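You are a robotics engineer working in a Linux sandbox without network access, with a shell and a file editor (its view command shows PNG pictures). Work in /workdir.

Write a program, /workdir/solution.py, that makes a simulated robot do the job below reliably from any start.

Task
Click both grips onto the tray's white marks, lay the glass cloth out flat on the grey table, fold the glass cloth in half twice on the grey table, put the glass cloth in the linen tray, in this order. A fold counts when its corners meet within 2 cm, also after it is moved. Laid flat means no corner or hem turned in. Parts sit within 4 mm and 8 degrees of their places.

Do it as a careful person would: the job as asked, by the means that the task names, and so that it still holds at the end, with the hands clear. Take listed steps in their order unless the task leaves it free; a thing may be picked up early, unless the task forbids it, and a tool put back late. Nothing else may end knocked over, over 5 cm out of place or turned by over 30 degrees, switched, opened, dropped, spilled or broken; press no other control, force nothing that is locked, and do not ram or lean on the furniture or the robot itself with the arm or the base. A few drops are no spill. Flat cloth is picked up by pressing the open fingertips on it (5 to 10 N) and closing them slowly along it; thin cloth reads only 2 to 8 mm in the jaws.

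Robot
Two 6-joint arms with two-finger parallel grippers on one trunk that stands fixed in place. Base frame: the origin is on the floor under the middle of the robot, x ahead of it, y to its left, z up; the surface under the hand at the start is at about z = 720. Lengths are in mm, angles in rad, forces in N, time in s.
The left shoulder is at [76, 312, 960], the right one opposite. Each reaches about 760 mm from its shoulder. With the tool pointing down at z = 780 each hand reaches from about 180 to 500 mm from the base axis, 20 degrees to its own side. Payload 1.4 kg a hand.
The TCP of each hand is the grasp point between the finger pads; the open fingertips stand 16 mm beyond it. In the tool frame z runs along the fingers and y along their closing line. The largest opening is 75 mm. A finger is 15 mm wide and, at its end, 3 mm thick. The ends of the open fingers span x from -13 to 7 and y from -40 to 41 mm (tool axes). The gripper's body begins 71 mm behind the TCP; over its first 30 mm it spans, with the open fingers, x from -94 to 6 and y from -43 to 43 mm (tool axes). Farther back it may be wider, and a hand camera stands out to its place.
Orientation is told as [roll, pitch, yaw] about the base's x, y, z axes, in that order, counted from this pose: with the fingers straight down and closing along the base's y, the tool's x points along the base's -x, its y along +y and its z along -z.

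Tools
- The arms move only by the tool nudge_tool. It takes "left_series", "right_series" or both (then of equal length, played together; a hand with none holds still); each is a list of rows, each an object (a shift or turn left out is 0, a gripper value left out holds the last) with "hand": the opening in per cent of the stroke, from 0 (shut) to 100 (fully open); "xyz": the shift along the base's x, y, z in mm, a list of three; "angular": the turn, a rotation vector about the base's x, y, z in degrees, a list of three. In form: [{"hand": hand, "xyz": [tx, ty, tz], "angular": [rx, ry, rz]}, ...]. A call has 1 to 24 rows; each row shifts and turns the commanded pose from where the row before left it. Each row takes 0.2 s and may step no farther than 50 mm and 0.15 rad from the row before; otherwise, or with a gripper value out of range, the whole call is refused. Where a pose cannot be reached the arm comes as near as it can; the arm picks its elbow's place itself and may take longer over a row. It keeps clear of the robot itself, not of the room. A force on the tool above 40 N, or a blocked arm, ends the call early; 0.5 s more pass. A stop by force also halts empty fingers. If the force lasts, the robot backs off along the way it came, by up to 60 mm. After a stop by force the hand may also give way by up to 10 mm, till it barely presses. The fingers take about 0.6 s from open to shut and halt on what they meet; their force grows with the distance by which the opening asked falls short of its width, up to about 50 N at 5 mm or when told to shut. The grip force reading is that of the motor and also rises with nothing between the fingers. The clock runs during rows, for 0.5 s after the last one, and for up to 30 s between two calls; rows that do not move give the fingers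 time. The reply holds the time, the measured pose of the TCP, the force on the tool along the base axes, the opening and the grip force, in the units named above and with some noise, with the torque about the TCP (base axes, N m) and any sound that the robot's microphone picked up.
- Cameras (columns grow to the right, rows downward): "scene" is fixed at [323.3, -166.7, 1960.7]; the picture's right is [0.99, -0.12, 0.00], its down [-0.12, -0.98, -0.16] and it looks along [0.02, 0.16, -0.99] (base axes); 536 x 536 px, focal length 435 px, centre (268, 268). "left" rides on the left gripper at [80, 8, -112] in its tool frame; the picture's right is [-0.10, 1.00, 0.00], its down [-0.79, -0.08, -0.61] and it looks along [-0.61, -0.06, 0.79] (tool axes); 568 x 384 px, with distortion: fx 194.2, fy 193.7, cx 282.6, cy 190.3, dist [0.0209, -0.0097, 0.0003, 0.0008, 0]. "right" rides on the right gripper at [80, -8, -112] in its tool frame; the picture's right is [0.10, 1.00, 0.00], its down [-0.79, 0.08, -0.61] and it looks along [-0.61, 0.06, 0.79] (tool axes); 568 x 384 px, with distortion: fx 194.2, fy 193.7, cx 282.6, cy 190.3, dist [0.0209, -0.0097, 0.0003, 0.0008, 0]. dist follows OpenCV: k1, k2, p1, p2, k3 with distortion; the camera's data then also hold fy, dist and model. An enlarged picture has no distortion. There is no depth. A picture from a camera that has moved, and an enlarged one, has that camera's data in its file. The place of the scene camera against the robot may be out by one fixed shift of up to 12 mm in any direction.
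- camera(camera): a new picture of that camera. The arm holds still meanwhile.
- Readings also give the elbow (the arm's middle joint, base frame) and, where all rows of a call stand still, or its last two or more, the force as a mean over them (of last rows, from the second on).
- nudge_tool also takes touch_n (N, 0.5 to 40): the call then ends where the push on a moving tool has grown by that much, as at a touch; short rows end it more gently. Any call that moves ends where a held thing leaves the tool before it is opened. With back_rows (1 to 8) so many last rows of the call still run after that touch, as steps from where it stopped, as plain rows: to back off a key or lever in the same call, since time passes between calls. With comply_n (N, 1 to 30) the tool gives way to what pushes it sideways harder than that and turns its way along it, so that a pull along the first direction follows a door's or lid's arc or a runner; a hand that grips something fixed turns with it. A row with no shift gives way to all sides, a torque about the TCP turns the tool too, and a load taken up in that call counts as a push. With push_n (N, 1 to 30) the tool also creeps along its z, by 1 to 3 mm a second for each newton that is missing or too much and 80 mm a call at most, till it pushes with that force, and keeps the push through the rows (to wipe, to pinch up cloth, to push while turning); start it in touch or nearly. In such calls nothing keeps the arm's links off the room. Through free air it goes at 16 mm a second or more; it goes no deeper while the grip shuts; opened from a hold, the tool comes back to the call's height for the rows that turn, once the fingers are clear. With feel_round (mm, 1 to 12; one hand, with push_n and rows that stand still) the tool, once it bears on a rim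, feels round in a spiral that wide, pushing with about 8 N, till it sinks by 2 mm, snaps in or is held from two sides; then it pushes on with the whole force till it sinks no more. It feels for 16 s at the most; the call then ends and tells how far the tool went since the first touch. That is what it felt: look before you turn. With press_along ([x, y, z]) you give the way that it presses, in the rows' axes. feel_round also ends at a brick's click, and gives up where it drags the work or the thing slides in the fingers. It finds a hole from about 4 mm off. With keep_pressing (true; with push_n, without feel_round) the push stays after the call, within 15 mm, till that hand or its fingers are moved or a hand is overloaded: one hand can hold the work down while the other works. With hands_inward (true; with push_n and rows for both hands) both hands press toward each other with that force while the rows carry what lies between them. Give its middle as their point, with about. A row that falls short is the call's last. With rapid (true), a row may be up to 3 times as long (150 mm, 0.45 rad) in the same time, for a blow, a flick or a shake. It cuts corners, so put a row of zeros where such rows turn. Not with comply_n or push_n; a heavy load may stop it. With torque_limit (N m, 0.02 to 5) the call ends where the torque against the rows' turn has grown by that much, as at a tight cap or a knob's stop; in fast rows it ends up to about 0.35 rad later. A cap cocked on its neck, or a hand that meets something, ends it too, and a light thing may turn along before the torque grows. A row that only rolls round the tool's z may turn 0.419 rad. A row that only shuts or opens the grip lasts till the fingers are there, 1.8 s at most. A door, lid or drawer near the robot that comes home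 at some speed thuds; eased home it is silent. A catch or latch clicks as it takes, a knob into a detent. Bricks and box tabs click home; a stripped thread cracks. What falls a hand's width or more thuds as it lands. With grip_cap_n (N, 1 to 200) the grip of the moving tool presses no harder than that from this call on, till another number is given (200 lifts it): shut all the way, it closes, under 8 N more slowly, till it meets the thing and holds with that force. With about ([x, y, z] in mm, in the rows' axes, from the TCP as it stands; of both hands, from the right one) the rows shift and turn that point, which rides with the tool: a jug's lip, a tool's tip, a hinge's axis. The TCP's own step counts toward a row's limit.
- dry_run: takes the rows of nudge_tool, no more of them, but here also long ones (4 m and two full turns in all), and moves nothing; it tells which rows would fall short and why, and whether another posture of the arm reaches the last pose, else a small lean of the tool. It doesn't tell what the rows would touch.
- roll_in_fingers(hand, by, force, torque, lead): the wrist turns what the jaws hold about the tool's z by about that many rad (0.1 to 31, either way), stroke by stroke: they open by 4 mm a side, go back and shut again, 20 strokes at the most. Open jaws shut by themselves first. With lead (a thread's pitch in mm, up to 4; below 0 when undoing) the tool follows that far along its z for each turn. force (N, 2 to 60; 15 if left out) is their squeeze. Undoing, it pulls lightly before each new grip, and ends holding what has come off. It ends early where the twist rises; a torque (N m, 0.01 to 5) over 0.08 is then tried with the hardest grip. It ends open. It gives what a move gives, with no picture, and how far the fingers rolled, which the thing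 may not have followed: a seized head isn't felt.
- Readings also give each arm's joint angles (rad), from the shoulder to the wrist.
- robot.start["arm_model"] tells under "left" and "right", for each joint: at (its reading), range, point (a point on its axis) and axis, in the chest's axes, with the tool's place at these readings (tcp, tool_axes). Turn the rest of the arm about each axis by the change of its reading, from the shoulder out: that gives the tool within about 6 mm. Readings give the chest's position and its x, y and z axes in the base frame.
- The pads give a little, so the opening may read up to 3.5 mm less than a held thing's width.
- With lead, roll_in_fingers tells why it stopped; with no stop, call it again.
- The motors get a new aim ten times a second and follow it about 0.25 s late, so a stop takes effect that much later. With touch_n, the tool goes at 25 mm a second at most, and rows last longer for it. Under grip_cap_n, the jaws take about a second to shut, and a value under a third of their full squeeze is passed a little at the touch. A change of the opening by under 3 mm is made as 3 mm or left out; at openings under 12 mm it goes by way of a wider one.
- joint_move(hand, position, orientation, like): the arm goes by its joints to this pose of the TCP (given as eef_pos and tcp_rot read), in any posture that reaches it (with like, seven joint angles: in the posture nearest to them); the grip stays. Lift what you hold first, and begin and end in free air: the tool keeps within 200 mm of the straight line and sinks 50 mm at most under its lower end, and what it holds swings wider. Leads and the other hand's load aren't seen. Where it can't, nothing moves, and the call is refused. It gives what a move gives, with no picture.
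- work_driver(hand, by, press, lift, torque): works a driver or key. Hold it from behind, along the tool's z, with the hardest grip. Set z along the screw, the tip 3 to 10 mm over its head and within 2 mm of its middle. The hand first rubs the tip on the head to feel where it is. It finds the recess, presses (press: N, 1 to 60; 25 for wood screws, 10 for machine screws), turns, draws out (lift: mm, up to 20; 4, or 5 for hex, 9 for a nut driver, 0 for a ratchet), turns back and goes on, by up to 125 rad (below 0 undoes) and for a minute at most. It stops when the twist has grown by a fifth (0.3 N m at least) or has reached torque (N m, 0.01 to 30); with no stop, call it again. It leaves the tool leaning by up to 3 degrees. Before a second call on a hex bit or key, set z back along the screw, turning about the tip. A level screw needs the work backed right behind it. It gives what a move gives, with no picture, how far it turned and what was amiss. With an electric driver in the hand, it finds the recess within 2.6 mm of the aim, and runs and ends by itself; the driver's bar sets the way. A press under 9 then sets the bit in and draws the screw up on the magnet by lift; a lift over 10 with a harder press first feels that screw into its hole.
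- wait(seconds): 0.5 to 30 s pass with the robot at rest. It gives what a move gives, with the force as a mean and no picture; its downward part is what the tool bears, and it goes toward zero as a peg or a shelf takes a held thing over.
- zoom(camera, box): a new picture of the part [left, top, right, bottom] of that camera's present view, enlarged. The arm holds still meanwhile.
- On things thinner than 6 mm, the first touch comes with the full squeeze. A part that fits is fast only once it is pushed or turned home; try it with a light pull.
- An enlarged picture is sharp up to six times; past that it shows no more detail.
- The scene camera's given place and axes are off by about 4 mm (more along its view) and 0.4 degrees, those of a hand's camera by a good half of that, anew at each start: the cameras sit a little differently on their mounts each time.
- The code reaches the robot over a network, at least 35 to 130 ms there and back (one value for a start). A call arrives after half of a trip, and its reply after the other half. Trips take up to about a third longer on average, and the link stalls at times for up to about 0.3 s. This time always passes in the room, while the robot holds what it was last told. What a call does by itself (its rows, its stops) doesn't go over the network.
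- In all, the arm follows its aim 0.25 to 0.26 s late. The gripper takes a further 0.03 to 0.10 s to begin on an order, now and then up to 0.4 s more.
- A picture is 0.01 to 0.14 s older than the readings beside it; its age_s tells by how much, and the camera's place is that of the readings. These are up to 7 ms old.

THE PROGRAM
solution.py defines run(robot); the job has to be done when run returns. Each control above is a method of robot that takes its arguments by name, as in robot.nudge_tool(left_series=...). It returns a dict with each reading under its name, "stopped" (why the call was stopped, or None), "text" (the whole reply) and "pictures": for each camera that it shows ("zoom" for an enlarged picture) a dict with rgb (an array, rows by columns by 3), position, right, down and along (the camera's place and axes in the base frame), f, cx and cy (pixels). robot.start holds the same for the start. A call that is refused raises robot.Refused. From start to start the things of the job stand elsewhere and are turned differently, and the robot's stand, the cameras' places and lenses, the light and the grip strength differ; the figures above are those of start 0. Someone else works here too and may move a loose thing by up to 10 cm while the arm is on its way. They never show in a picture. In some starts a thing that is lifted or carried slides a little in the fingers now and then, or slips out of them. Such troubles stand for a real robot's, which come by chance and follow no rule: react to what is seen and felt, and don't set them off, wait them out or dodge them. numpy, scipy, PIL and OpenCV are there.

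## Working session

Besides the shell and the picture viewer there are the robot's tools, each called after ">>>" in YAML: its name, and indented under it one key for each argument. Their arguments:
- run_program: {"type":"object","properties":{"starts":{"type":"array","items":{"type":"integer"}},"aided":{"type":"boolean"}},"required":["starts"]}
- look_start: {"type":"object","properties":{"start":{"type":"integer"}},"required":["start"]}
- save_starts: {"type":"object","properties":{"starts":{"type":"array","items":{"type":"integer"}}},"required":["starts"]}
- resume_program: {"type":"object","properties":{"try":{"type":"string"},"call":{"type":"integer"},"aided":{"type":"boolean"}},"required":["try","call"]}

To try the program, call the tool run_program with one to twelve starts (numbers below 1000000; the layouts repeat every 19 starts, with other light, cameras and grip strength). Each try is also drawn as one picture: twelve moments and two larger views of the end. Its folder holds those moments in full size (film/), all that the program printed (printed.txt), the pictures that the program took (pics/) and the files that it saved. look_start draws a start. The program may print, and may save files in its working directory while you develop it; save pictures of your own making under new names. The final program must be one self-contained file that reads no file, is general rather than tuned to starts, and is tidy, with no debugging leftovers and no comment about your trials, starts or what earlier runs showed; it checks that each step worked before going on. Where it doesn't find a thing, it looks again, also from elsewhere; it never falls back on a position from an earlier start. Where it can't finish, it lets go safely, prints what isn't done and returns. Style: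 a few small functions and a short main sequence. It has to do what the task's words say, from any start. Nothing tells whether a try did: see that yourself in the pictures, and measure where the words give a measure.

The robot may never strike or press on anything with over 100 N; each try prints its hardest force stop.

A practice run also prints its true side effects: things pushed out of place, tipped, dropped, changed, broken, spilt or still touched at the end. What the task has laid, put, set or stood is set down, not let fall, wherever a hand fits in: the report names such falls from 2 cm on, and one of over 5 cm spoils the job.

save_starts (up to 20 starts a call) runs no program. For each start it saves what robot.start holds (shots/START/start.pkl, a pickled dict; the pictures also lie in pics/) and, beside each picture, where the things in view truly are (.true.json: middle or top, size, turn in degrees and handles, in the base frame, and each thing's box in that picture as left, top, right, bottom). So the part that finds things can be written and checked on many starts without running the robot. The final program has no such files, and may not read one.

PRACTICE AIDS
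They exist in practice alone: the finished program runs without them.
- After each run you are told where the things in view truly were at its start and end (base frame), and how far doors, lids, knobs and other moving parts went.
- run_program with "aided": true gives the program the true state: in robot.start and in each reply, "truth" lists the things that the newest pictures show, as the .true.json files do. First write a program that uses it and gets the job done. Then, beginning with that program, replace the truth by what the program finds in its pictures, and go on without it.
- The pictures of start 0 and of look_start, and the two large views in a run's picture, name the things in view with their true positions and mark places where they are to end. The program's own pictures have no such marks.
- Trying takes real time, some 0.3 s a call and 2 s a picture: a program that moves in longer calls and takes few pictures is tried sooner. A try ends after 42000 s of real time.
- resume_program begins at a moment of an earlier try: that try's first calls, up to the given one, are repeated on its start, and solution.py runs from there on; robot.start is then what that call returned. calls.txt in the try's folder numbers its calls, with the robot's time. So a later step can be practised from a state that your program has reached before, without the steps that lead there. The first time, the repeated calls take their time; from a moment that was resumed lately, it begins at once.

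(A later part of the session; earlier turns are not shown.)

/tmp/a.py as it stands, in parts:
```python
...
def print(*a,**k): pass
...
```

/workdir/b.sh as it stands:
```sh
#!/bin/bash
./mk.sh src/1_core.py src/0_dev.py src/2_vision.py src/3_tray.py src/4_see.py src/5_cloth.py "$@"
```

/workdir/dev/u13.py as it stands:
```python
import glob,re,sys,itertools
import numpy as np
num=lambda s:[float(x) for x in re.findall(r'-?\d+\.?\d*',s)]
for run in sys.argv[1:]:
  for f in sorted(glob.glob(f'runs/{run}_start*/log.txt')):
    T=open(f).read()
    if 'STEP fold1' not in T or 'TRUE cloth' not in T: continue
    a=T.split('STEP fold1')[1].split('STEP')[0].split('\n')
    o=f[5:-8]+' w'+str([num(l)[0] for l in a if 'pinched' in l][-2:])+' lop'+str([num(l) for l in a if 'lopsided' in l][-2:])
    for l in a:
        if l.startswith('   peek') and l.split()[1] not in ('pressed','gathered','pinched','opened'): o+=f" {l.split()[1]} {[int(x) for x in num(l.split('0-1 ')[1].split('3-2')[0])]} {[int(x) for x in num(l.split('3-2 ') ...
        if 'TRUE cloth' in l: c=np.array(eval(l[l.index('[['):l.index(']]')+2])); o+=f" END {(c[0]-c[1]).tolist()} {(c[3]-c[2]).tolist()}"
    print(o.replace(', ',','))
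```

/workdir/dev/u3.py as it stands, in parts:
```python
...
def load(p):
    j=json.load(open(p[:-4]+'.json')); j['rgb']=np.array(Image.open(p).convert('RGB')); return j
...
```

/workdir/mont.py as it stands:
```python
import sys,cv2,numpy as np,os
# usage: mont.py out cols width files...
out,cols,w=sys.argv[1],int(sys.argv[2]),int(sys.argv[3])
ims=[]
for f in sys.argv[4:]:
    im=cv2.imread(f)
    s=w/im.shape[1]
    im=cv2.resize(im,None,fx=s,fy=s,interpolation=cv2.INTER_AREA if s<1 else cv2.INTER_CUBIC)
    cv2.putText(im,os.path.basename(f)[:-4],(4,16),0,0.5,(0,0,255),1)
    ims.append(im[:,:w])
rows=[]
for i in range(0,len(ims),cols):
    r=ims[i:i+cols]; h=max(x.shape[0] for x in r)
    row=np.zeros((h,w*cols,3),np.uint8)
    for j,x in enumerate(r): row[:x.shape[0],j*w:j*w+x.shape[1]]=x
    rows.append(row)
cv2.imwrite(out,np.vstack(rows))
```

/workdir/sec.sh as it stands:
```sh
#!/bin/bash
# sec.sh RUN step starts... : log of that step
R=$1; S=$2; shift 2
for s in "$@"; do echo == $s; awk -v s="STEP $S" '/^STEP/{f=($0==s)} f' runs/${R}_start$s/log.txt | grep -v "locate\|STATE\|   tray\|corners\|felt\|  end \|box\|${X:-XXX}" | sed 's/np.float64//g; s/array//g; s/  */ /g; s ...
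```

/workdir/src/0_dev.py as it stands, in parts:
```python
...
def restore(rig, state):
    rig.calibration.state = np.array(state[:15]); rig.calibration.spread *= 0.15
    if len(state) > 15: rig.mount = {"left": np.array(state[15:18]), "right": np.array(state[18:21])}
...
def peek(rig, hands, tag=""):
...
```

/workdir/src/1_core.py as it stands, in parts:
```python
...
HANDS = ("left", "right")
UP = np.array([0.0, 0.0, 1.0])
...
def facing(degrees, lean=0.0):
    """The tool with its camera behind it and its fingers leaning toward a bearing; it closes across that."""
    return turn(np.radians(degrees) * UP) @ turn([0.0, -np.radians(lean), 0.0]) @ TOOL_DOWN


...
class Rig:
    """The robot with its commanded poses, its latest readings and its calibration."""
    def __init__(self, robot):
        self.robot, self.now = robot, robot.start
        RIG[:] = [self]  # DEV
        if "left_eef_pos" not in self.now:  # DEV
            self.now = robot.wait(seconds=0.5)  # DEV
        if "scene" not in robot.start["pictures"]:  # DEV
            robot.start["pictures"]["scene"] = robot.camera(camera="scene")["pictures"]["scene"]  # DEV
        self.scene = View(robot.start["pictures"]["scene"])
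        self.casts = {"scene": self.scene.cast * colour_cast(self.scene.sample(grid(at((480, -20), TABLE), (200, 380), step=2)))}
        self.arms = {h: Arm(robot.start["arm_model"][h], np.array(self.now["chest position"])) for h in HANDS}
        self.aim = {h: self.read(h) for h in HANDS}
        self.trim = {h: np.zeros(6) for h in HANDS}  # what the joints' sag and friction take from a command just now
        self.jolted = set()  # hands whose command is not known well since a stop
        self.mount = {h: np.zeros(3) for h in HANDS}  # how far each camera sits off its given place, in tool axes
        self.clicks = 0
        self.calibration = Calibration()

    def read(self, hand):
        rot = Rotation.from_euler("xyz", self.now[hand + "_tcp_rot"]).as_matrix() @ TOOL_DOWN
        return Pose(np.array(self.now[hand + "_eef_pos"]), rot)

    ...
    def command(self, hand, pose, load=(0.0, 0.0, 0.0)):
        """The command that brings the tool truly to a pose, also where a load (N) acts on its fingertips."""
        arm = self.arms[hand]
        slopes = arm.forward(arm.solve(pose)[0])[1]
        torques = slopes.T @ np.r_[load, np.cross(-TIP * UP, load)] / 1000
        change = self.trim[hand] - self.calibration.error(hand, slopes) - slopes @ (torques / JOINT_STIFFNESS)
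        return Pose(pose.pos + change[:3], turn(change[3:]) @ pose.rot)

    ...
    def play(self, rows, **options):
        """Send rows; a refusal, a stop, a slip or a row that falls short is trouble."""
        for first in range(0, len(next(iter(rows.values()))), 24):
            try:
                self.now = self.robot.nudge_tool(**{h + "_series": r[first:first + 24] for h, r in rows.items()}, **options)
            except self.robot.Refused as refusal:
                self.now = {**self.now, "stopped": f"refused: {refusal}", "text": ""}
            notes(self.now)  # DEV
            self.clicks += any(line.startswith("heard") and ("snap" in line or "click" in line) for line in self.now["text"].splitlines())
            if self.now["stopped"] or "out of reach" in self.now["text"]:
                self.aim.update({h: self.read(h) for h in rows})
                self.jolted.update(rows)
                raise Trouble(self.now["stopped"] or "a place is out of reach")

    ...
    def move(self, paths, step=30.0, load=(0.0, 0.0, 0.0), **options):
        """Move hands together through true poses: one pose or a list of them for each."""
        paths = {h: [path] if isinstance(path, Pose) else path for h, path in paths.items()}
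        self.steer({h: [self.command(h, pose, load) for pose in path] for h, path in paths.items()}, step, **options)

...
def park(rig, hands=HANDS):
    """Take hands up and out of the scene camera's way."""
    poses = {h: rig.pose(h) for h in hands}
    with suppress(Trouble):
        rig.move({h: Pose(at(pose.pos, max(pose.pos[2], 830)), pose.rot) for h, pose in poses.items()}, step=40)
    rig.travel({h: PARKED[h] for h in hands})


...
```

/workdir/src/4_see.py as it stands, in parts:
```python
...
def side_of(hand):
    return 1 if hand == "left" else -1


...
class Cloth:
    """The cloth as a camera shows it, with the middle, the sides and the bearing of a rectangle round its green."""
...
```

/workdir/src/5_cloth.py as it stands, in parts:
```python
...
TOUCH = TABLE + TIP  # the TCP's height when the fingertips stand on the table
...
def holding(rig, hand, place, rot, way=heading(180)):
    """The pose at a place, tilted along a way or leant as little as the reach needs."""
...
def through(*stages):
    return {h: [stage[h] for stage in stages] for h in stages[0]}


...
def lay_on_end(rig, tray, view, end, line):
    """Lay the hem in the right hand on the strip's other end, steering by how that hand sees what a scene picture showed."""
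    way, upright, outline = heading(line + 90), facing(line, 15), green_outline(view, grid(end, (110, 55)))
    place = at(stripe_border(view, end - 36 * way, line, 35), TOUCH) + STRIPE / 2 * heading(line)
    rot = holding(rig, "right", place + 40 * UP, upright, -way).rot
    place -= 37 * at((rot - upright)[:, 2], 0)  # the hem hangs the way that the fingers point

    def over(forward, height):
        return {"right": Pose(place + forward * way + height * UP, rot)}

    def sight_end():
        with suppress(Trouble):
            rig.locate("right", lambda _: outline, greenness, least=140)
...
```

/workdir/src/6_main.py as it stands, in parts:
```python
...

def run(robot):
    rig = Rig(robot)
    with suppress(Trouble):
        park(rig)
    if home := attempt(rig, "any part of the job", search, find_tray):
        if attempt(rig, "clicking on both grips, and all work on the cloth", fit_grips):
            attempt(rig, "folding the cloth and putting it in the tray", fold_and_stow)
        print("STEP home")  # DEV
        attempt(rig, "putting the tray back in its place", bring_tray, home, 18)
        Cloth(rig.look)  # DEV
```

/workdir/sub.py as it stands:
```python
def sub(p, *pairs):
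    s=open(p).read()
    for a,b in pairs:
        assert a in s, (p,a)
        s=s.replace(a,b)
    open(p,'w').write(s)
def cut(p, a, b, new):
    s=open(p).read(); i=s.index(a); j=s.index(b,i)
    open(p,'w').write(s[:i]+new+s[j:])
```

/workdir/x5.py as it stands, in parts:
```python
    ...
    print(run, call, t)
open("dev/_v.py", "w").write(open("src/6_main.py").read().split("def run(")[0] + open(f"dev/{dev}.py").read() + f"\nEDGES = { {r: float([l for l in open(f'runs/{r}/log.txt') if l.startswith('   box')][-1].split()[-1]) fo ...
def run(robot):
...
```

```bash
cd /workdir && W=200 ./sec.sh 188 stow 143 127; awk '/STEP home/,0' runs/188_start143/log.txt | cut -c1-220; W=200 ./sec.sh 188 fold1 127 146;  awk '/STEP fold2/,/STEP uncurl/' runs/188_start142/log.txt | cut -c1-220
```

```text
== 143
STEP stow
 lean 20
 LOOSE 14 204
 peek under [[320, 508, 727]] c0 [273 520 722] 0-3 [ 5 -5 -2] 1-2 [ 7 -6 -5] 0-1 [-8 2 1] 3-2 [-6 1 -2]
 peek up [[323, 508, 762]] c0 [273 520 722] 0-3 [ 4 -5 -1] 1-2 [ 7 -6 -5] 0-1 [-8 2 1] 3-2 [-5 1 -3]
 peek shut 3.3 [[320, 526, 744]] c0 [275 521 728] 0-3 [ 3 -6 -3] 1-2 [ 6 -5 -12] 0-1 [-8 1 7] 3-2 [-5 2 -2]
 holding left [ 496.7 394.4 1036.5] -7 0
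 peek hang [[483, 395, 987]] c0 [497 469 971] 0-3 [31 6 1] 1-2 [57 5 -1] 0-1 [-20 9 3] 3-2 [6 8 1]
 holding left [606.6 397.1 916.5] -7 0
 holding left [646.6 398. 876.5] -7 -5
 holding left [676.6 398.8 831.5] -21 -15
 holding left [701.6 399.4 786.5] -28 -10
 holding left [711.6 399.6 759.5] -28 -15
 peek low [[719, 401, 770]] c0 [727 482 760] 0-3 [ 5 -2 -11] 1-2 [ 18 -4 -16] 0-1 [-11 5 6] 3-2 [2 3 1]
 holding left [718.6 399.8 759.5] -28 -25
 holding left [724.6 399.9 759.5] -35 -5
 holding left [746.6 400.5 759.5] -42 -10
 holding left [749.6 400.6 786.5] -42 -10
 holding left [741.6 400.4 831.5] -42 -5
 T [[751, 490, 727], [750, 482, 726], [769, 487, 728], [768, 494, 726]] 0.26 745.0  [ 8.1 19.7 7.3 17.5 18.3 21.6] {}
== 127
STEP stow
 lean 25
 peek under [[331, 512, 727]] c0 [257 535 719] 0-3 [-9 -6 -1] 1-2 [ 6 -5 -6] 0-1 [-22 0 0] 3-2 [-7 1 -5]
 peek up [[331, 510, 763]] c0 [258 536 723] 0-3 [-10 -6 -3] 1-2 [ 5 -3 -10] 0-1 [-21 0 0] 3-2 [-6 3 -7]
 peek shut 4.0 [[327, 529, 744]] c0 [262 537 728] 0-3 [-9 -5 -8] 1-2 [ 7 -3 -14] 0-1 [-21 1 1] 3-2 [-5 3 -5]
 holding left [ 494.3 398.5 1036.5] -7 -15
 holding left [478.3 398.6 986.5] 0 -15
 peek hang [[479, 401, 990]] c0 [ 463 478 1004] 0-3 [ 4 11 -5] 1-2 [26 -4 -5] 0-1 [-21 19 3] 3-2 [1 4 3]
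 holding left [476.3 398.6 967.5] 0 -15
 holding left [509.3 398.5 953.5] 7 -10
 holding left [554.3 398.3 938.5] 0 -10
 holding left [604.3 398.1 916.5] -7 -5
 holding left [644.3 398. 876.5] -7 -10
 holding left [674.3 397.9 831.5] -21 -15
 holding left [699.3 397.8 786.5] -28 -10
 holding left [709.3 397.7 759.5] -28 -15
 peek low [[711, 401, 765]] c0 [711 480 774] 0-3 [10 9 -2] 1-2 [24 -4 0] 0-1 [-6 20 6] 3-2 [8 7 8]
 holding left [716.3 397.7 759.5] -28 -20
 holding left [722.3 397.7 759.5] -35 -10
 holding left [744.3 397.6 759.5] -35 -25
 holding left [747.3 397.6 786.5] -42 -10
 holding left [739.3 397.6 831.5] -35 -25
 T [[768, 485, 726], [767, 465, 726], [767, 468, 731], [771, 474, 728]] 0.24 762.0  [20. 5.8 7.8 11.6 17.7 10. ] {}
STEP home
   tray [626.8 383.2] 1.32 [([643.0, 393.0, 740.0], 2.0)]
   locate#86 left chg [-12.   -0.9 -17. ] [-0.8  3.6 -0.4] err [ -9.4 -16.1   3.6] [ 0.4  0.3 -4. ] sd [0.4 0.6 2. ] [0.4 0.2 0.3] fit 396 / 960 chi 18.4
   note: 531.8 ['stopped in row 11 (left hand): the held thing left the tool; the commanded pose is now the measured one']
Looking again: stopped in row 11 (left hand): the held thing left the tool; the commanded pose is now the measured one.
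   tray [548.2 384.2] 9.1 [([563.0, 393.0, 740.0], 9.0)]
   locate#87 left chg [-0.   3.3  2. ] [-0.7 -2.1 -0.3] err [-21.4 -17.3 -11. ] [-0.7  3.9 -4.4] sd [2.1 2.5 6.9] [1.6 0.5 0.5] fit 340 / 881 chi 1.8
   LOOSE 265 340
   note: 553.5 ["left hand out of reach, approached as far as the arm can: row 1 (row 1: the arm can't take that pose from this posture; short by 0.0 mm and 0.052 rad)"]
   tray [399.7 360.1] 2.83 [([415.0, 369.0, 740.0], 3.0)]
   locate#88 left chg [1.3 3.4 3.9] [ 1.3  0.1 -0.1] err [-21.1 -17.8  -8.1] [-1.8  1.5 -4.7] sd [1.8 1.6 4.2] [1.  0.4 0.4] fit 310 / 869 chi 1.8
   tray [395.2 355.4] 0.93 [([410.0, 364.0, 740.0], 1.0)]
   TRUE cloth [[519, 460, 727], [518, 453, 726], [536, 457, 728], [536, 464, 726]] 0.26 744.0 01,12,23,30,02,13: [ 7.1 18.5  7.3 17.5 17.3 21.1] {}
== 127
STEP fold1
 ends 0.0 [([39.9, -5. , 0. ]), ([39.8, 1.8, 0. ])]
 peek pressed [[444, 196, 736]] c0 [279 213 721] 0-3 [-20 492 -1] 1-2 [-20 486 1] 0-1 [-332 -1 -1] 3-2 [-332 -7 1]
 peek gathered [[445, 197, 736]] c0 [296 220 721] 0-3 [ -2 497 -1] 1-2 [-35 493 0] 0-1 [-300 -3 0] 3-2 [-333 -7 1]
 shut [([ 2. , -0.7, 3.9])]
 peek pinched [2.2] [[444, 196, 758]] c0 [295 220 721] 0-3 [ -3 497 -1] 1-2 [-42 493 0] 0-1 [-295 -4 0] 3-2 [-334 -8 1]
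 lopsided left 67.5 -52.5
 peek pressed [[460, -260, 737]] c0 [296 220 721] 0-3 [ -2 496 -1] 1-2 [-39 493 0] 0-1 [-294 -4 0] 3-2 [-331 -7 1]
 peek gathered [[463, -258, 736]] c0 [295 218 721] 0-3 [-19 497 -1] 1-2 [-26 495 0] 0-1 [-295 -5 0] 3-2 [-302 -7 1]
 shut [([0.9, 0.4, 2.4])]
 peek pinched [2.2] [[462, -259, 758]] c0 [296 218 721] 0-3 [-22 498 -1] 1-2 [-23 495 0] 0-1 [-294 -4 0] 3-2 [-295 -7 1]
 lopsided right 64.8 -50.2
 peek hang [[265, 187, 906], [265, -278, 919]] c0 [265 203 738] 0-3 [ -7 493 -10] 1-2 [ 14 491 -3] 0-1 [-25 5 -6] 3-2 [-4 3 1]
 peek touch [[344, 189, 870], [345, -278, 883]] c0 [289 201 721] 0-3 [-33 494 0] 1-2 [ -1 490 0] 0-1 [-39 4 0] 3-2 [-7 0 0]
 T [[352, 208, 721], [371, 205, 721], [362, -290, 721], [355, -288, 723]] 0.51 738.0  [ 19.2 495.1 7.5 496. 498.1 493.3] {}
== 146
STEP fold1
 ends 0.1 [([-3.7, -4.8, 0. ]), ([-2.6, 2.9, 0. ])]
 peek pressed [[441, 197, 736]] c0 [290 216 721] 0-3 [-15 491 -2] 1-2 [-17 485 1] 0-1 [-331 1 -1] 3-2 [-333 -5 2]
 peek gathered [[440, 198, 736]] c0 [304 223 721] 0-3 [ -1 497 -2] 1-2 [-32 493 0] 0-1 [-303 -1 0] 3-2 [-334 -5 2]
 shut [([ 0.5, -0.2, 3.2])]
 peek pinched [2.0] [[441, 196, 758]] c0 [305 222 721] 0-3 [ 0 496 -2] 1-2 [-41 493 0] 0-1 [-294 -4 0] 3-2 [-335 -7 2]
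 lopsided left 64.2 -52.2
 peek pressed [[456, -261, 736]] c0 [306 222 721] 0-3 [ 1 496 -2] 1-2 [-41 493 0] 0-1 [-293 -4 0] 3-2 [-335 -7 2]
 peek gathered [[455, -260, 736]] c0 [305 220 721] 0-3 [-14 498 -2] 1-2 [-24 496 0] 0-1 [-294 -4 0] 3-2 [-304 -6 2]
 shut [([0.2, 0.8, 3.3])]
 peek pinched [2.0] [[455, -261, 758]] c0 [306 220 721] 0-3 [-14 497 -2] 1-2 [-16 496 0] 0-1 [-294 -3 0] 3-2 [-296 -4 2]
 lopsided right 65.0 -51.2
 peek hang [[265, 189, 907], [263, -278, 921]] c0 [265 203 741] 0-3 [-12 488 -5] 1-2 [ 16 491 -2] 0-1 [-36 2 -5] 3-2 [-8 5 -2]
 peek touch [[344, 191, 872], [344, -278, 885]] c0 [309 200 721] 0-3 [-24 487 -1] 1-2 [ 8 489 0] 0-1 [-42 2 0] 3-2 [-10 4 1]
 T [[367, 205, 721], [382, 204, 721], [380, -292, 721], [372, -287, 724]] 0.51 737.0  [ 15. 496. 9.9 492. 497.2 491.1] {}
STEP fold2
      end [-2 -2 -2 -4 -4 -4 -4 -5 -4 -1]
   locate#54 right chg [-3.2  3.6 -6.5] [-1.   2.6 -0.6] err [ 5.2 22.8  1.7] [0.7 1.2 1.6] sd [1.3 0.8 1.3] [0.3 0.6 0.2] fit 1160 / 1302 chi 2.0
   LOOSE 993 1160
   locate#55 right chg [-0.2 -0.9  1.7] [-0.1  0.5 -0.3] err [ 2.  26.9 -7. ] [-0.1  3.8  0.9] sd [0.6 0.3 0.7] [0.3 0.5 0.2] fit 1103 / 1231 chi 2.8
      felt [(np.float64(5.4), np.float64(0.08))] [13.4] [array([-3.7, -0.3, -0.5])]
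      felt [(np.float64(0.8), np.float64(0.25))] [12.4] [array([ 0.2,  0.2, -0.2])]
   peek pressed [[440, -398, 737]] c0 [350  65 723] 0-3 [ -6 493   0] 1-2 [ -7 494   0] 0-1 [-8  6  2] 3-2 [-9  7  2]
   peek gathered [[440, -397, 737]] c0 [349  51 723] 0-3 [-15 491   1] 1-2 [-15 493  -1] 0-1 [-9  5  2] 3-2 [-9  7  0]
      shut [array([1. , 1.5, 2.9])]
   peek pinched [3.8] [[439, -396, 759]] c0 [349  50 723] 0-3 [-17 492  -5] 1-2 [-20 492  -7] 0-1 [-9  5  2] 3-2 [-12   5   0]
      end [-18 -16 -16 -16 -16 -16 -16 -16 -16 -16]
   locate#59 right chg [ 2.6 -5.4 -0. ] [-1.5 -0.5 -1.4] err [-15.1  28.7  -0. ] [-2.2  1.5  0.6] sd [2.1 2.2 2.3] [0.4 0.3 0.5] fit 192 / 421 chi 1.6
   locate#60 right chg [  5.8 -11.1   1.3] [-2.6 -1.2 -0.1] err [-12.5  23.2  -0. ] [-3.7  1.  -0.8] sd [3.  4.4 5.5] [1.5 1.1 0.8] fit 260 / 1210 chi 0.6
   LOOSE 127 260
   rel [ 10.2 -80.4  84.6]
   locate#61 right chg [ 5.9 -4.6 -3.5] [1.7 1.  1. ] err [-7.9 12.2 -1.1] [-6.3 -0.4 -0.9] sd [1.3 1.9 1.2] [1.2 0.8 0.6] fit 329 / 1422 chi 4.3
   rel [  5.7 -44.8  51.6]
   locate#62 right chg [ 4.6 -4.8 -0.9] [1.2 0.9 0.5] err [-3.6  7.1 -5.8] [-4.7  0.2  0.1] sd [0.4 0.8 0.7] [1.  0.8 0.5] fit 272 / 1492 chi 6.2
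   rel [ 4.1 -5.9 14. ]
   locate#63 right chg [-0.2 -0.8 -0. ] [-0.2  0.  -0.1] err [ 1.1  2.3 -6.5] [-3.5  1.   0.6] sd [0.4 0.7 0.7] [0.9 0.8 0.4] fit 235 / 1401 chi 0.4
   rel [ 0.  -1.  14.1]
   tray [628.4 248.6] 0.02 [([636.0, 241.0, 740.0], 0.0)]
   TRUE cloth [[350, 51, 723], [358, 45, 721], [372, 53, 726], [361, 54, 723]] 0.27 739.0 01,12,23,30,02,13: [10.2 16.9 11.4 11.4 22.3  9.7] {}
STATE 375.3 {'state': [-0.02298, 0.00503, 0.00664, -0.00139, -0.02613, -0.00665, -0.00055, 0.05965, -0.08784, 0.08028, 0.03433, -0.01933, -2.43233, 7.41209, 1.95137, 1.08481, -2.95061, 0.61547, -0.21388, -2.39434, -0.127
   box [436.5 -59.5 722. ] [249.8 153.4] -2.5 folds 2 edge 379.9922206281668
   rolled 9.0
STEP uncurl
```

```bash
cd /workdir && python3 mont.py m.png 4 440 $(ls runs/188_start143/d*.png | tail -12)
```

```text
(no output)
```

View /workdir/m.png

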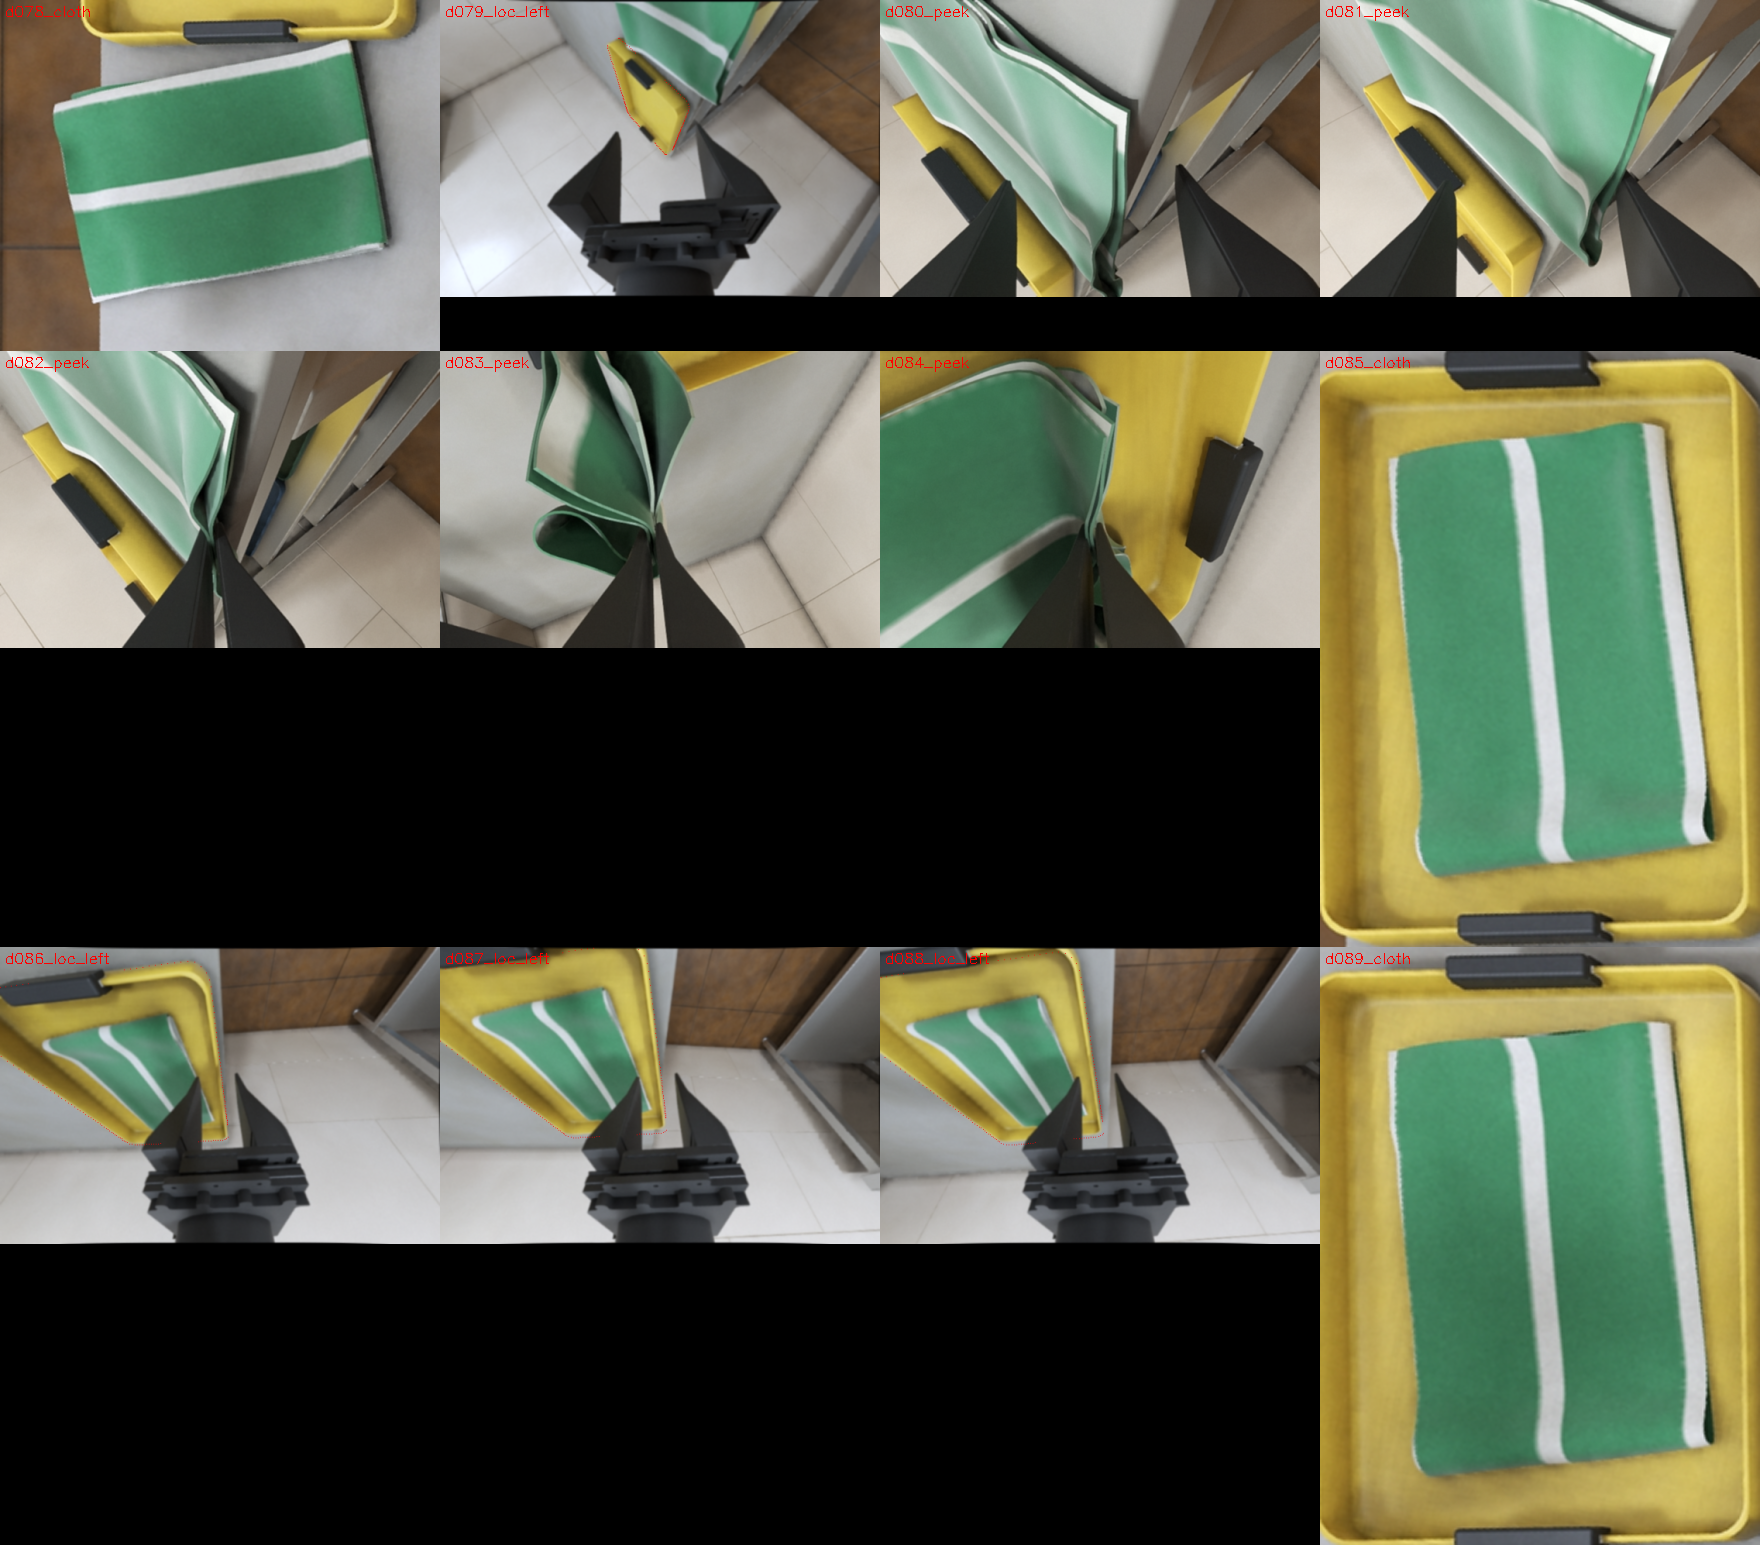

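```bash
cd /workdir && python3 - <<'EOF'
from sub import *
sub('src/5_cloth.py',('end - 36 * way, line, 35)','end - 39 * way, line, 35)'),('holding(rig, "right", place + 40 * UP, upright, -way).rot','holding(rig, "right", place + 22 * way + 50 * UP, upright, -way).rot'))
import re
for r in ('188_start127','188_start146','188_start141','185_start118','177_start111'):
    L=[l.split() for l in open(f'runs/{r}/calls.txt') if l[0].isdigit()]
    s=''.join({'nudge_tool':'n','zoom':'z','camera':'c'}.get(l[3],'?') for l in L)
    print(r,[(L[m.start()+8][:2]) for m in re.finditer('nzzcnzzcnnnn',s)])
EOF
cat dev/g1.py | head -50; python3 dev/u13.py 185 187 188 | cut -c1-200 | tail -42
```

```text
188_start127 [['247', '229.2'], ['336', '310.9']]
188_start146 [['281', '283.5'], ['360', '351.7']]
188_start141 [['274', '276.4'], ['353', '351.1']]
185_start118 [['286', '288.3'], ['365', '355.7']]
177_start111 [['260', '248.9'], ['342', '321.2']]
EDGES = {}
def watch(rig, tray, tag):
    view = rig.glance("right")
    c = view.pixels(tray.point(-50, 14, FLOOR + 90)); l, t = int(np.clip(c[0] - 110, 0, 348)), int(np.clip(c[1] - 90, 0, 204))
    save("side", rig.robot.zoom(camera="right", box=[l, t, l + 220, t + 180])["pictures"]["zoom"]["rgb"][::-1, ::-1])

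def lay(rig, tray, path, last=85, side=True):
    start, hem = rig.pose("left").pos, heading(0) @ rig.pose("left").rot
    lean = np.degrees(np.arctan2(hem[2], -hem[0]))
    def carried(place, degrees, tilt=-8):
        ahead = heading(degrees + 90)
        return holding(rig, "left", place, tilted(facing(degrees, lean), ahead, tilt), ahead)
    def over(along, height, tilt=-8):
        return carried(tray.point(along, 14, FLOOR + TIP + height), tray.yaw - 90, tilt)
    rig.move({"left": [carried(start + (0, -18, 14), 0, 20), carried(start + (0, -36, 25), 0)]}, step=15)
    rig.move({"left": [carried(start + (0, -90, 110), 0), carried(at(start + (0, -160, 0), TOUCH + 200), 0),
                       carried(at(start + (0, -180, 0), TOUCH + 295), -30), over(-130, 295), over(-146, 245)]}, step=20)
    if side:
        rig.jaws(["right"], 0); rig.travel({"right": holding(rig, "right", tray.point(-50, -280, 900), facing(42, 40))})
        watch(rig, tray, "hang")
        for stage in path:
            rig.move({"left": over(*stage)}, step=14); watch(rig, tray, "")
    else:
        rig.move({"left": [over(*stage) for stage in path]}, step=14)
    rig.move({"left": [over(last + opening / 2, 18) for opening in (14, 26)]}, openings=(14, 26))
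    rig.move({"left": [over(last + 35, 18), over(last + 38, 45), over(last + 30, 90)]}, step=15)
    park(rig)

OLD = [(-105, 218), (-78, 201), (-52, 185), (-11, 137), (30, 90), (73, 40), (85, 18)]
def stow(rig, path=OLD, before=None, **k):
    tray, cloth = find_tray(rig), Cloth(rig)
    if before: before(rig, cloth); cloth = Cloth(rig)
    take_packet(rig, tray, at((cloth.centre[0] - 12, EDGES[rig.name]), TABLE))
    lay(rig, tray, path, **k)
    Cloth(rig)
185_start103 w[2.0,2.0] lop[[63.5,-53.0],[65.2,-50.0]] hang [-26,6,-1] [-11,9,0] touch [-14,3,0] [-14,11,0] END [-5,5,2] [-9,9,3]
185_start104 w[2.2,2.2] lop[[66.3,-51.5],[65.5,-50.8]] hang [-59,-1,-5] [-9,10,-1] touch [-40,4,0] [-7,2,0] END [-16,0,1] [-7,1,2]
185_start112 w[2.2,2.2] lop[[62.0,-52.8],[64.3,-51.0]] hang [-32,2,0] [-2,5,0] touch [-20,2,0] [-5,2,0] END [-6,5,1] [-7,3,2]
185_start114 w[2.3,2.3] lop[[64.7,-51.5],[63.7,-50.7]] hang [-47,6,-5] [-8,4,-2] touch [-10,5,0] [-4,10,0] END [-7,6,2] [-9,4,2]
185_start115 w[2.1,2.1] lop[[65.7,-51.3],[63.5,-50.7]] hang [-31,4,-4] [-11,4,2] touch [-9,6,0] [-14,0,2] END [-7,5,2] [-10,3,2]
185_start116 w[2.1,2.1] lop[[66.5,-51.7],[63.0,-50.5]] hang [-29,3,-3] [-5,4,-1] touch [-14,0,0] [-4,5,0] END [-11,1,1] [-8,3,2]
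185_start117 w[2.2,2.2] lop[[65.0,-51.5],[63.5,-51.0]] hang [-26,2,-1] [-2,8,-2] touch [-18,0,0] [-7,5,0] END [-11,3,1] [-10,4,2]
185_start118 w[2.1,2.1] lop[[65.0,-54.0],[63.8,-52.8]] hang [-35,3,-4] [-7,3,-1] touch [-22,2,0] [-4,5,-1] END [-17,3,0] [-8,1,3]
185_start119 w[2.2,2.6] lop[[64.0,-51.5],[68.3,-48.7]] hang [-32,7,-2] [-3,7,1] touch [-23,0,0] [-20,8,3] END [-13,1,2] [-7,6,6]
185_start500 w[2.1,2.1] lop[[65.3,-50.5],[63.5,-49.8]] hang [-23,1,-4] [-17,6,1] touch [-13,3,0] [-10,6,1] END [-8,4,2] [-6,4,3]
185_start506 w[2.0,2.2] lop[[65.3,-51.8],[66.0,-51.5]] hang [-22,5,-2] [-3,6,-1] touch [-10,5,0] [-6,7,0] END [-7,6,2] [-9,6,2]
185_start511 w[2.2,2.2] lop[[63.5,-52.5],[66.0,-50.5]] hang [-25,2,-1] [-1,7,-2] touch [-11,3,0] [-4,9,0] END [-6,5,4] [-10,5,2]
187_start128 w[2.1,2.1] lop[[63.7,-53.2],[64.8,-51.2]] hang [-39,5,-5] [-2,6,-2] touch [-28,9,0] [-11,5,0] END [-12,5,1] [-10,6,2]
187_start129 w[2.1,2.1] lop[[63.7,-53.5],[64.8,-52.5]] hang [-25,5,-1] [-7,5,0] touch [-12,6,0] [-9,3,0] END [-9,5,2] [-7,4,3]
187_start130 w[2.1,2.1] lop[[65.3,-52.2],[67.2,-52.0]] hang [-26,3,-6] [-5,7,-2] touch [-33,7,0] [-5,7,0] END [-14,5,0] [-7,5,3]
187_start131 w[2.2,2.2] lop[[62.5,-52.5],[64.8,-51.0]] hang [-27,5,-1] [-2,6,-1] touch [-11,6,0] [-4,11,0] END [-5,6,2] [-9,4,3]
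187_start132 w[2.1,2.4] lop[[64.8,-51.7],[66.0,-49.0]] hang [-22,5,-4] [-7,4,1] touch [-19,4,0] [-7,2,0] END [-11,4,1] [-6,3,3]
187_start133 w[2.2,2.2] lop[[67.2,-53.0],[63.7,-52.0]] hang [-27,5,-4] [-7,2,-1] touch [-11,5,0] [-4,7,0] END [-10,5,1] [-10,3,3]
187_start134 w[2.1,2.3] lop[[66.3,-51.3],[64.5,-53.0]] hang [-38,2,-1] [-7,6,-2] touch [-8,4,0] [-10,6,0] END [-5,4,1] [-8,5,2]
187_start135 w[2.1,2.1] lop[[66.3,-51.5],[65.0,-50.5]] hang [-23,5,-3] [-8,4,-1] touch [-10,5,0] [-8,2,0] END [-9,6,2] [-9,4,2]
187_start136 w[2.2,2.7] lop[[66.3,-50.0],[64.0,-48.8]] hang [-29,5,-2] [-7,5,-2] touch [-24,1,0] [-3,7,0] END [-16,4,0] [-8,2,2]
187_start137 w[2.2,2.2] lop[[63.3,-52.0],[62.0,-52.7]] hang [-25,4,0] [-7,5,-1] touch [-12,6,0] [-8,4,0] END [-7,6,2] [-8,3,2]
187_start138 w[2.1,2.1] lop[[65.2,-51.5],[62.7,-51.0]] hang [-27,3,-2] [-1,7,-1] touch [-11,5,0] [-8,3,0] END [-9,4,2] [-7,3,3]
188_start127 w[2.2,2.2] lop[[67.5,-52.5],[64.8,-50.2]] hang [-25,5,-6] [-4,3,1] touch [-39,4,0] [-7,0,0] END [-19,3,0] [-7,2,2]
188_start128 w[2.1,2.6] lop[[63.7,-53.2],[65.7,-50.2]] hang [-24,5,-5] [-3,6,-1] touch [-27,5,0] [-11,4,0] END [-13,2,1] [-9,5,2]
188_start137 w[2.2,2.2] lop[[62.2,-53.0],[62.5,-52.8]] hang [-17,4,-1] [-8,4,-1] touch [-10,4,0] [-5,5,0] END [-7,4,2] [-9,4,2]
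188_start139 w[2.1,2.6] lop[[65.0,-52.7],[64.2,-52.5]] hang [-32,2,-1] [-5,2,2] touch [-15,3,0] [-3,3,0] END [-13,4,0] [-6,1,3]
188_start140 w[2.7,2.3] lop[[67.2,-51.2],[70.8,-50.0]] hang [-34,7,-2] [-11,4,0] touch [-18,4,0] [-10,1,2] END [-13,5,1] [-7,2,3]
188_start141 w[2.2,2.6] lop[[63.8,-53.0],[65.2,-52.5]] hang [-31,8,-1] [-4,9,-1] touch [-9,7,0] [-12,8,0] END [-6,7,2] [-9,7,2]
188_start142 w[2.2,2.2] lop[[62.8,-53.0],[64.0,-50.7]] hang [-17,5,-3] [-5,9,-3] touch [-12,7,0] [-12,7,0] END [-8,6,2] [-9,7,2]
188_start143 w[2.3,2.6] lop[[67.5,-45.5],[65.5,-50.5]] hang [-29,4,-1] [-1,4,0] touch [-16,2,0] [-2,4,1] END [-7,4,2] [-5,2,3]
188_start144 w[2.2,2.2] lop[[66.5,-50.8],[66.5,-50.5]] hang [-29,4,-1] [-6,5,0] touch [-13,4,0] [-20,0,0] END [-10,5,2] [-9,3,2]
188_start145 w[2.6,2.1] lop[[66.5,-52.3],[65.0,-51.8]] hang [-26,8,-1] [-1,5,-2] touch [-19,5,0] [-12,4,0] END [-14,5,1] [-10,3,3]
188_start146 w[2.0,2.0] lop[[64.2,-52.2],[65.0,-51.2]] hang [-36,2,-5] [-8,5,-2] touch [-42,2,0] [-10,4,1] END [-15,1,0] [-8,5,3]
188_start384 w[2.2,2.2] lop[[65.5,-51.2],[62.3,-51.7]] hang [-23,5,-2] [-5,3,-1] touch [-14,4,0] [-3,6,0] END [-10,4,2] [-8,3,4]
```

```bash
cd /workdir && cat > dev/w1b.py <<'EOF'
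import re,json,sys
S={}
for r in ('188_start127','188_start146','185_start118','177_start111','188_start141'):
    T=open(f'runs/{r}/log.txt').read().split('STEP fold1')[1]
    st=eval([l for l in T.split('\n') if l.startswith('STATE')][0].split(' ',2)[2])['state']
    l=[l for l in T.split('\n') if 'peek hang' in l][0]; p=eval(l[l.index('[['):l.index(']]')+2])
    S[round(json.load(open(f'runs/{r}/pics/000_scene.json'))['position'][0])]=(st,(p[0][1]+p[1][1])/2,p[0][1]-p[1][1]+3)
open('dev/w1.py','w').write(f"S={S}\nPATH={sys.argv[1]}\n"+'''
def run(robot):
    rig=Rig(robot); st,middle,span=S[round(rig.scene.centre[0])]; restore(rig,st); end=500
    def both(x, height):
        hanging = height > 100
        places = {h: np.array([x, middle + side_of(h) * span / 2, TOUCH + height - 7 * side_of(h) * hanging]) for h in HANDS}
        return {h: holding(rig, h, places[h], facing(side_of(h) * (20 * hanging - 90), 10)) for h in HANDS}
    rig.aim={h: rig.command(h,p) for h,p in both(345,138).items()}
    for short,height in PATH:
        rig.move(both(end-short,height),step=15); peek(rig,["left"],f"{short} {height}")
    rig.move(through(*(both(end + opening / 2, 8) for opening in (16, 32, 48))), openings=(16, 32, 48))
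    rig.move(through(both(end + 24, 9), both(end + 22, 55)), step=15)
    park(rig); Cloth(rig.look)
    builtins.print(open("log.txt").read())
''')
EOF
python3 dev/w1b.py "[(125,138),(95,137),(58,108),(24,62),(5,18),(0,9)]" && ./b.sh dev/w1.py
```

```text
built
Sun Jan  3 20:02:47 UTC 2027
```

>>> resume_program:
  try: "188_start127"
  call: 246
  aided: true

```text
start 127: the program crashed; ended at 235 s after 14 calls; force stops 1, the hardest at 41 N; side effects: glass cloth is still touched; picture: runs/189_start127/film.png
truly, at the start (base frame, mm): linen tray middle [394.0, 358.0, 740.0], turned -94.0 degrees; tray grip middle [346.0, 382.0, 736.0], turned -94.0 degrees; tray grip middle [443.0, 335.0, 736.0], turned -94.0 degrees; glass cloth middle [439.0, -168.0, 738.0], its own corners [[384.0, -54.0, 721.0], [526.0, -78.0, 721.0], [432.0, -200.0, 743.0], [275.0, -260.0, 722.0]], 30% lying open; grey table top [547.0, 39.0, 720.0], turned -90.0 degrees; linen tray top [394.0, 358.0, 725.0], turned -4.0 degrees
truly, at the end (base frame, mm): linen tray middle [626.0, 388.0, 740.0], turned -90.0 degrees; tray grip middle [463.0, 389.0, 759.0], turned -90.0 degrees; tray grip middle [789.0, 387.0, 759.0], turned -90.0 degrees; glass cloth middle [481.0, -34.0, 724.0], its own corners [[350.0, 180.0, 725.0], [613.0, 214.0, 721.0], [642.0, -273.0, 721.0], [362.0, -255.0, 722.0]], 79% lying open; grey table top [547.0, 39.0, 720.0], turned -90.0 degrees; linen tray top [626.0, 388.0, 725.0], turned 0.0 degrees
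Traceback (most recent call last):
  File "solution.py", line 1548, in run
    rig.move(both(end-short,height),step=15); peek(rig,["left"],f"{short} {height}")
    ~~~~~~~~^^^^^^^^^^^^^^^^^^^^^^^^^^^^^^^^
  File "solution.py", line 235, in move
    self.steer({h: [self.command(h, pose, load) for pose in path] for h, path in paths.items()}, step, **options)
    ~~~~~~~~~~^^^^^^^^^^^^^^^^^^^^^^^^^^^^^^^^^^^^^^^^^^^^^^^^^^^^^^^^^^^^^^^^^^^^^^^^^^^^^^^^^^^^^^^^^^^^^^^^^^^
  File "solution.py", line 230, in steer
    self.play(rows, **options)
    ~~~~~~~~~^^^^^^^^^^^^^^^^^
  File "solution.py", line 218, in play
    raise Trouble(self.now["stopped"] or "a place is out of reach")
<run_path>.Trouble: stopped in row 3 (right hand): the force on the tool passed its limit at 41 N (the readings are from after the stop); the commanded pose is now the measured one
```

>>> resume_program:
  try: "188_start146"
  call: 280
  aided: true

```text
start 146: the program crashed; ended at 291 s after 14 calls; force stops 1, the hardest at 40 N; side effects: glass cloth is still touched; picture: runs/190_start146/film.png
truly, at the start (base frame, mm): linen tray middle [394.0, 358.0, 740.0], turned -94.0 degrees; tray grip middle [346.0, 382.0, 736.0], turned -94.0 degrees; tray grip middle [443.0, 335.0, 736.0], turned -94.0 degrees; glass cloth middle [439.0, -168.0, 738.0], its own corners [[384.0, -54.0, 721.0], [526.0, -78.0, 721.0], [432.0, -200.0, 743.0], [275.0, -260.0, 722.0]], 30% lying open; grey table top [547.0, 39.0, 720.0], turned -90.0 degrees; linen tray top [394.0, 358.0, 725.0], turned -4.0 degrees
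truly, at the end (base frame, mm): linen tray middle [630.0, 386.0, 740.0], turned -90.0 degrees; tray grip middle [467.0, 386.0, 759.0], turned -90.0 degrees; tray grip middle [793.0, 386.0, 759.0], turned -90.0 degrees; glass cloth middle [499.0, -35.0, 723.0], its own corners [[380.0, 174.0, 721.0], [622.0, 212.0, 721.0], [659.0, -274.0, 721.0], [391.0, -255.0, 721.0]], 77% lying open; grey table top [547.0, 39.0, 720.0], turned -90.0 degrees; linen tray top [630.0, 386.0, 725.0], turned 0.0 degrees
Traceback (most recent call last):
  File "solution.py", line 1548, in run
    rig.move(both(end-short,height),step=15); peek(rig,["left"],f"{short} {height}")
    ~~~~~~~~^^^^^^^^^^^^^^^^^^^^^^^^^^^^^^^^
  File "solution.py", line 235, in move
    self.steer({h: [self.command(h, pose, load) for pose in path] for h, path in paths.items()}, step, **options)
    ~~~~~~~~~~^^^^^^^^^^^^^^^^^^^^^^^^^^^^^^^^^^^^^^^^^^^^^^^^^^^^^^^^^^^^^^^^^^^^^^^^^^^^^^^^^^^^^^^^^^^^^^^^^^^
  File "solution.py", line 230, in steer
    self.play(rows, **options)
    ~~~~~~~~~^^^^^^^^^^^^^^^^^
  File "solution.py", line 218, in play
    raise Trouble(self.now["stopped"] or "a place is out of reach")
<run_path>.Trouble: stopped in row 4 (right hand): the force on the tool passed its limit at 40 N (the readings are from after the stop); the commanded pose is now the measured one
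```

>>> resume_program:
  try: "188_start127"
  call: 335
  aided: true

```text
start 127: the program ran to its end; ended at 323 s after 25 calls; force stops 0; side effects: none; picture: runs/191_start127/film.png
truly, at the start (base frame, mm): linen tray middle [394.0, 358.0, 740.0], turned -94.0 degrees; tray grip middle [346.0, 382.0, 736.0], turned -94.0 degrees; tray grip middle [443.0, 335.0, 736.0], turned -94.0 degrees; glass cloth middle [439.0, -168.0, 738.0], its own corners [[384.0, -54.0, 721.0], [526.0, -78.0, 721.0], [432.0, -200.0, 743.0], [275.0, -260.0, 722.0]], 30% lying open; grey table top [547.0, 39.0, 720.0], turned -90.0 degrees; linen tray top [394.0, 358.0, 725.0], turned -4.0 degrees
truly, at the end (base frame, mm): linen tray middle [626.0, 388.0, 740.0], turned -90.0 degrees; tray grip middle [463.0, 389.0, 759.0], turned -90.0 degrees; tray grip middle [789.0, 387.0, 759.0], turned -90.0 degrees; glass cloth middle [449.0, -44.0, 723.0], its own corners [[357.0, 202.0, 721.0], [373.0, 200.0, 721.0], [385.0, -295.0, 721.0], [383.0, -295.0, 723.0]], 50% lying open; grey table top [547.0, 39.0, 720.0], turned -90.0 degrees; linen tray top [626.0, 388.0, 725.0], turned 0.0 degrees
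   peek 125 138 [[376, 188, 870]] c0 [317 201 721] 0-3 [-31 494   0] 1-2 [-11 492   0] 0-1 [-22   2   0] 3-2 [-2  0  0]
   peek 95 137 [[406, 188, 869]] c0 [347 201 721] 0-3 [-30 494   0] 1-2 [-11 493   0] 0-1 [-21   1   0] 3-2 [-2  0  0]
   peek 58 108 [[441, 188, 840]] c0 [352 200 721] 0-3 [-24 494  -2] 1-2 [ -9 493   0] 0-1 [-19   1   0] 3-2 [-4  0  2]
   peek 24 62 [[476, 188, 802]] c0 [353 200 721] 0-3 [-23 493  -2] 1-2 [ -8 492   0] 0-1 [-18   1   0] 3-2 [-3  0  2]
   peek 5 18 [[495, 188, 758]] c0 [354 200 721] 0-3 [-22 493  -2] 1-2 [ -7 492   0] 0-1 [-18   1   0] 3-2 [-3  0  2]
   peek 0 9 [[501, 188, 751]] c0 [356 201 721] 0-3 [-25 496  -2] 1-2 [-10 495   0] 0-1 [-17   1   0] 3-2 [-2  0  2]
   TRUE cloth [[357, 202, 721], [373, 200, 721], [385, -295, 721], [383, -295, 723]] 0.5 751.0 01,12,23,30,02,13: [ 16.1 495.1   2.8 497.7 497.8 495.1] {}
```

>>> resume_program:
  try: "188_start146"
  call: 359
  aided: true

```text
start 146: the program ran to its end; ended at 366 s after 25 calls; force stops 0; side effects: none; picture: runs/192_start146/film.png
truly, at the start (base frame, mm): linen tray middle [394.0, 358.0, 740.0], turned -94.0 degrees; tray grip middle [346.0, 382.0, 736.0], turned -94.0 degrees; tray grip middle [443.0, 335.0, 736.0], turned -94.0 degrees; glass cloth middle [439.0, -168.0, 738.0], its own corners [[384.0, -54.0, 721.0], [526.0, -78.0, 721.0], [432.0, -200.0, 743.0], [275.0, -260.0, 722.0]], 30% lying open; grey table top [547.0, 39.0, 720.0], turned -90.0 degrees; linen tray top [394.0, 358.0, 725.0], turned -4.0 degrees
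truly, at the end (base frame, mm): linen tray middle [630.0, 386.0, 740.0], turned -90.0 degrees; tray grip middle [467.0, 386.0, 759.0], turned -90.0 degrees; tray grip middle [793.0, 386.0, 759.0], turned -90.0 degrees; glass cloth middle [464.0, -41.0, 723.0], its own corners [[375.0, 202.0, 722.0], [387.0, 201.0, 721.0], [396.0, -291.0, 721.0], [389.0, -287.0, 724.0]], 50% lying open; grey table top [547.0, 39.0, 720.0], turned -90.0 degrees; linen tray top [630.0, 386.0, 725.0], turned 0.0 degrees
   peek 125 138 [[375, 191, 870]] c0 [338 201 721] 0-3 [-18 489   0] 1-2 [-15 493   0] 0-1 [-17   0   0] 3-2 [-14   4   0]
   peek 95 137 [[406, 189, 870]] c0 [367 202 721] 0-3 [-15 490   0] 1-2 [-10 494   0] 0-1 [-16   0   0] 3-2 [-11   4   0]
   peek 58 108 [[443, 190, 842]] c0 [373 202 721] 0-3 [ -9 490  -2] 1-2 [ -6 494   0] 0-1 [-14   0   0] 3-2 [-11   4   2]
   peek 24 62 [[476, 189, 802]] c0 [374 202 722] 0-3 [-11 488  -2] 1-2 [ -7 493   0] 0-1 [-13   0   1] 3-2 [-9  5  3]
   peek 5 18 [[495, 189, 759]] c0 [375 202 722] 0-3 [-11 488  -2] 1-2 [ -7 493   0] 0-1 [-12   0   1] 3-2 [-8  5  3]
   peek 0 9 [[504, 188, 754]] c0 [375 202 722] 0-3 [-14 489  -2] 1-2 [ -9 492   0] 0-1 [-12   1   1] 3-2 [-7  4  3]
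   TRUE cloth [[375, 202, 722], [387, 201, 721], [396, -291, 721], [389, -287, 724]] 0.5 737.0 01,12,23,30,02,13: [ 12.1 492.1   8.6 489.2 493.4 488. ] {}
```

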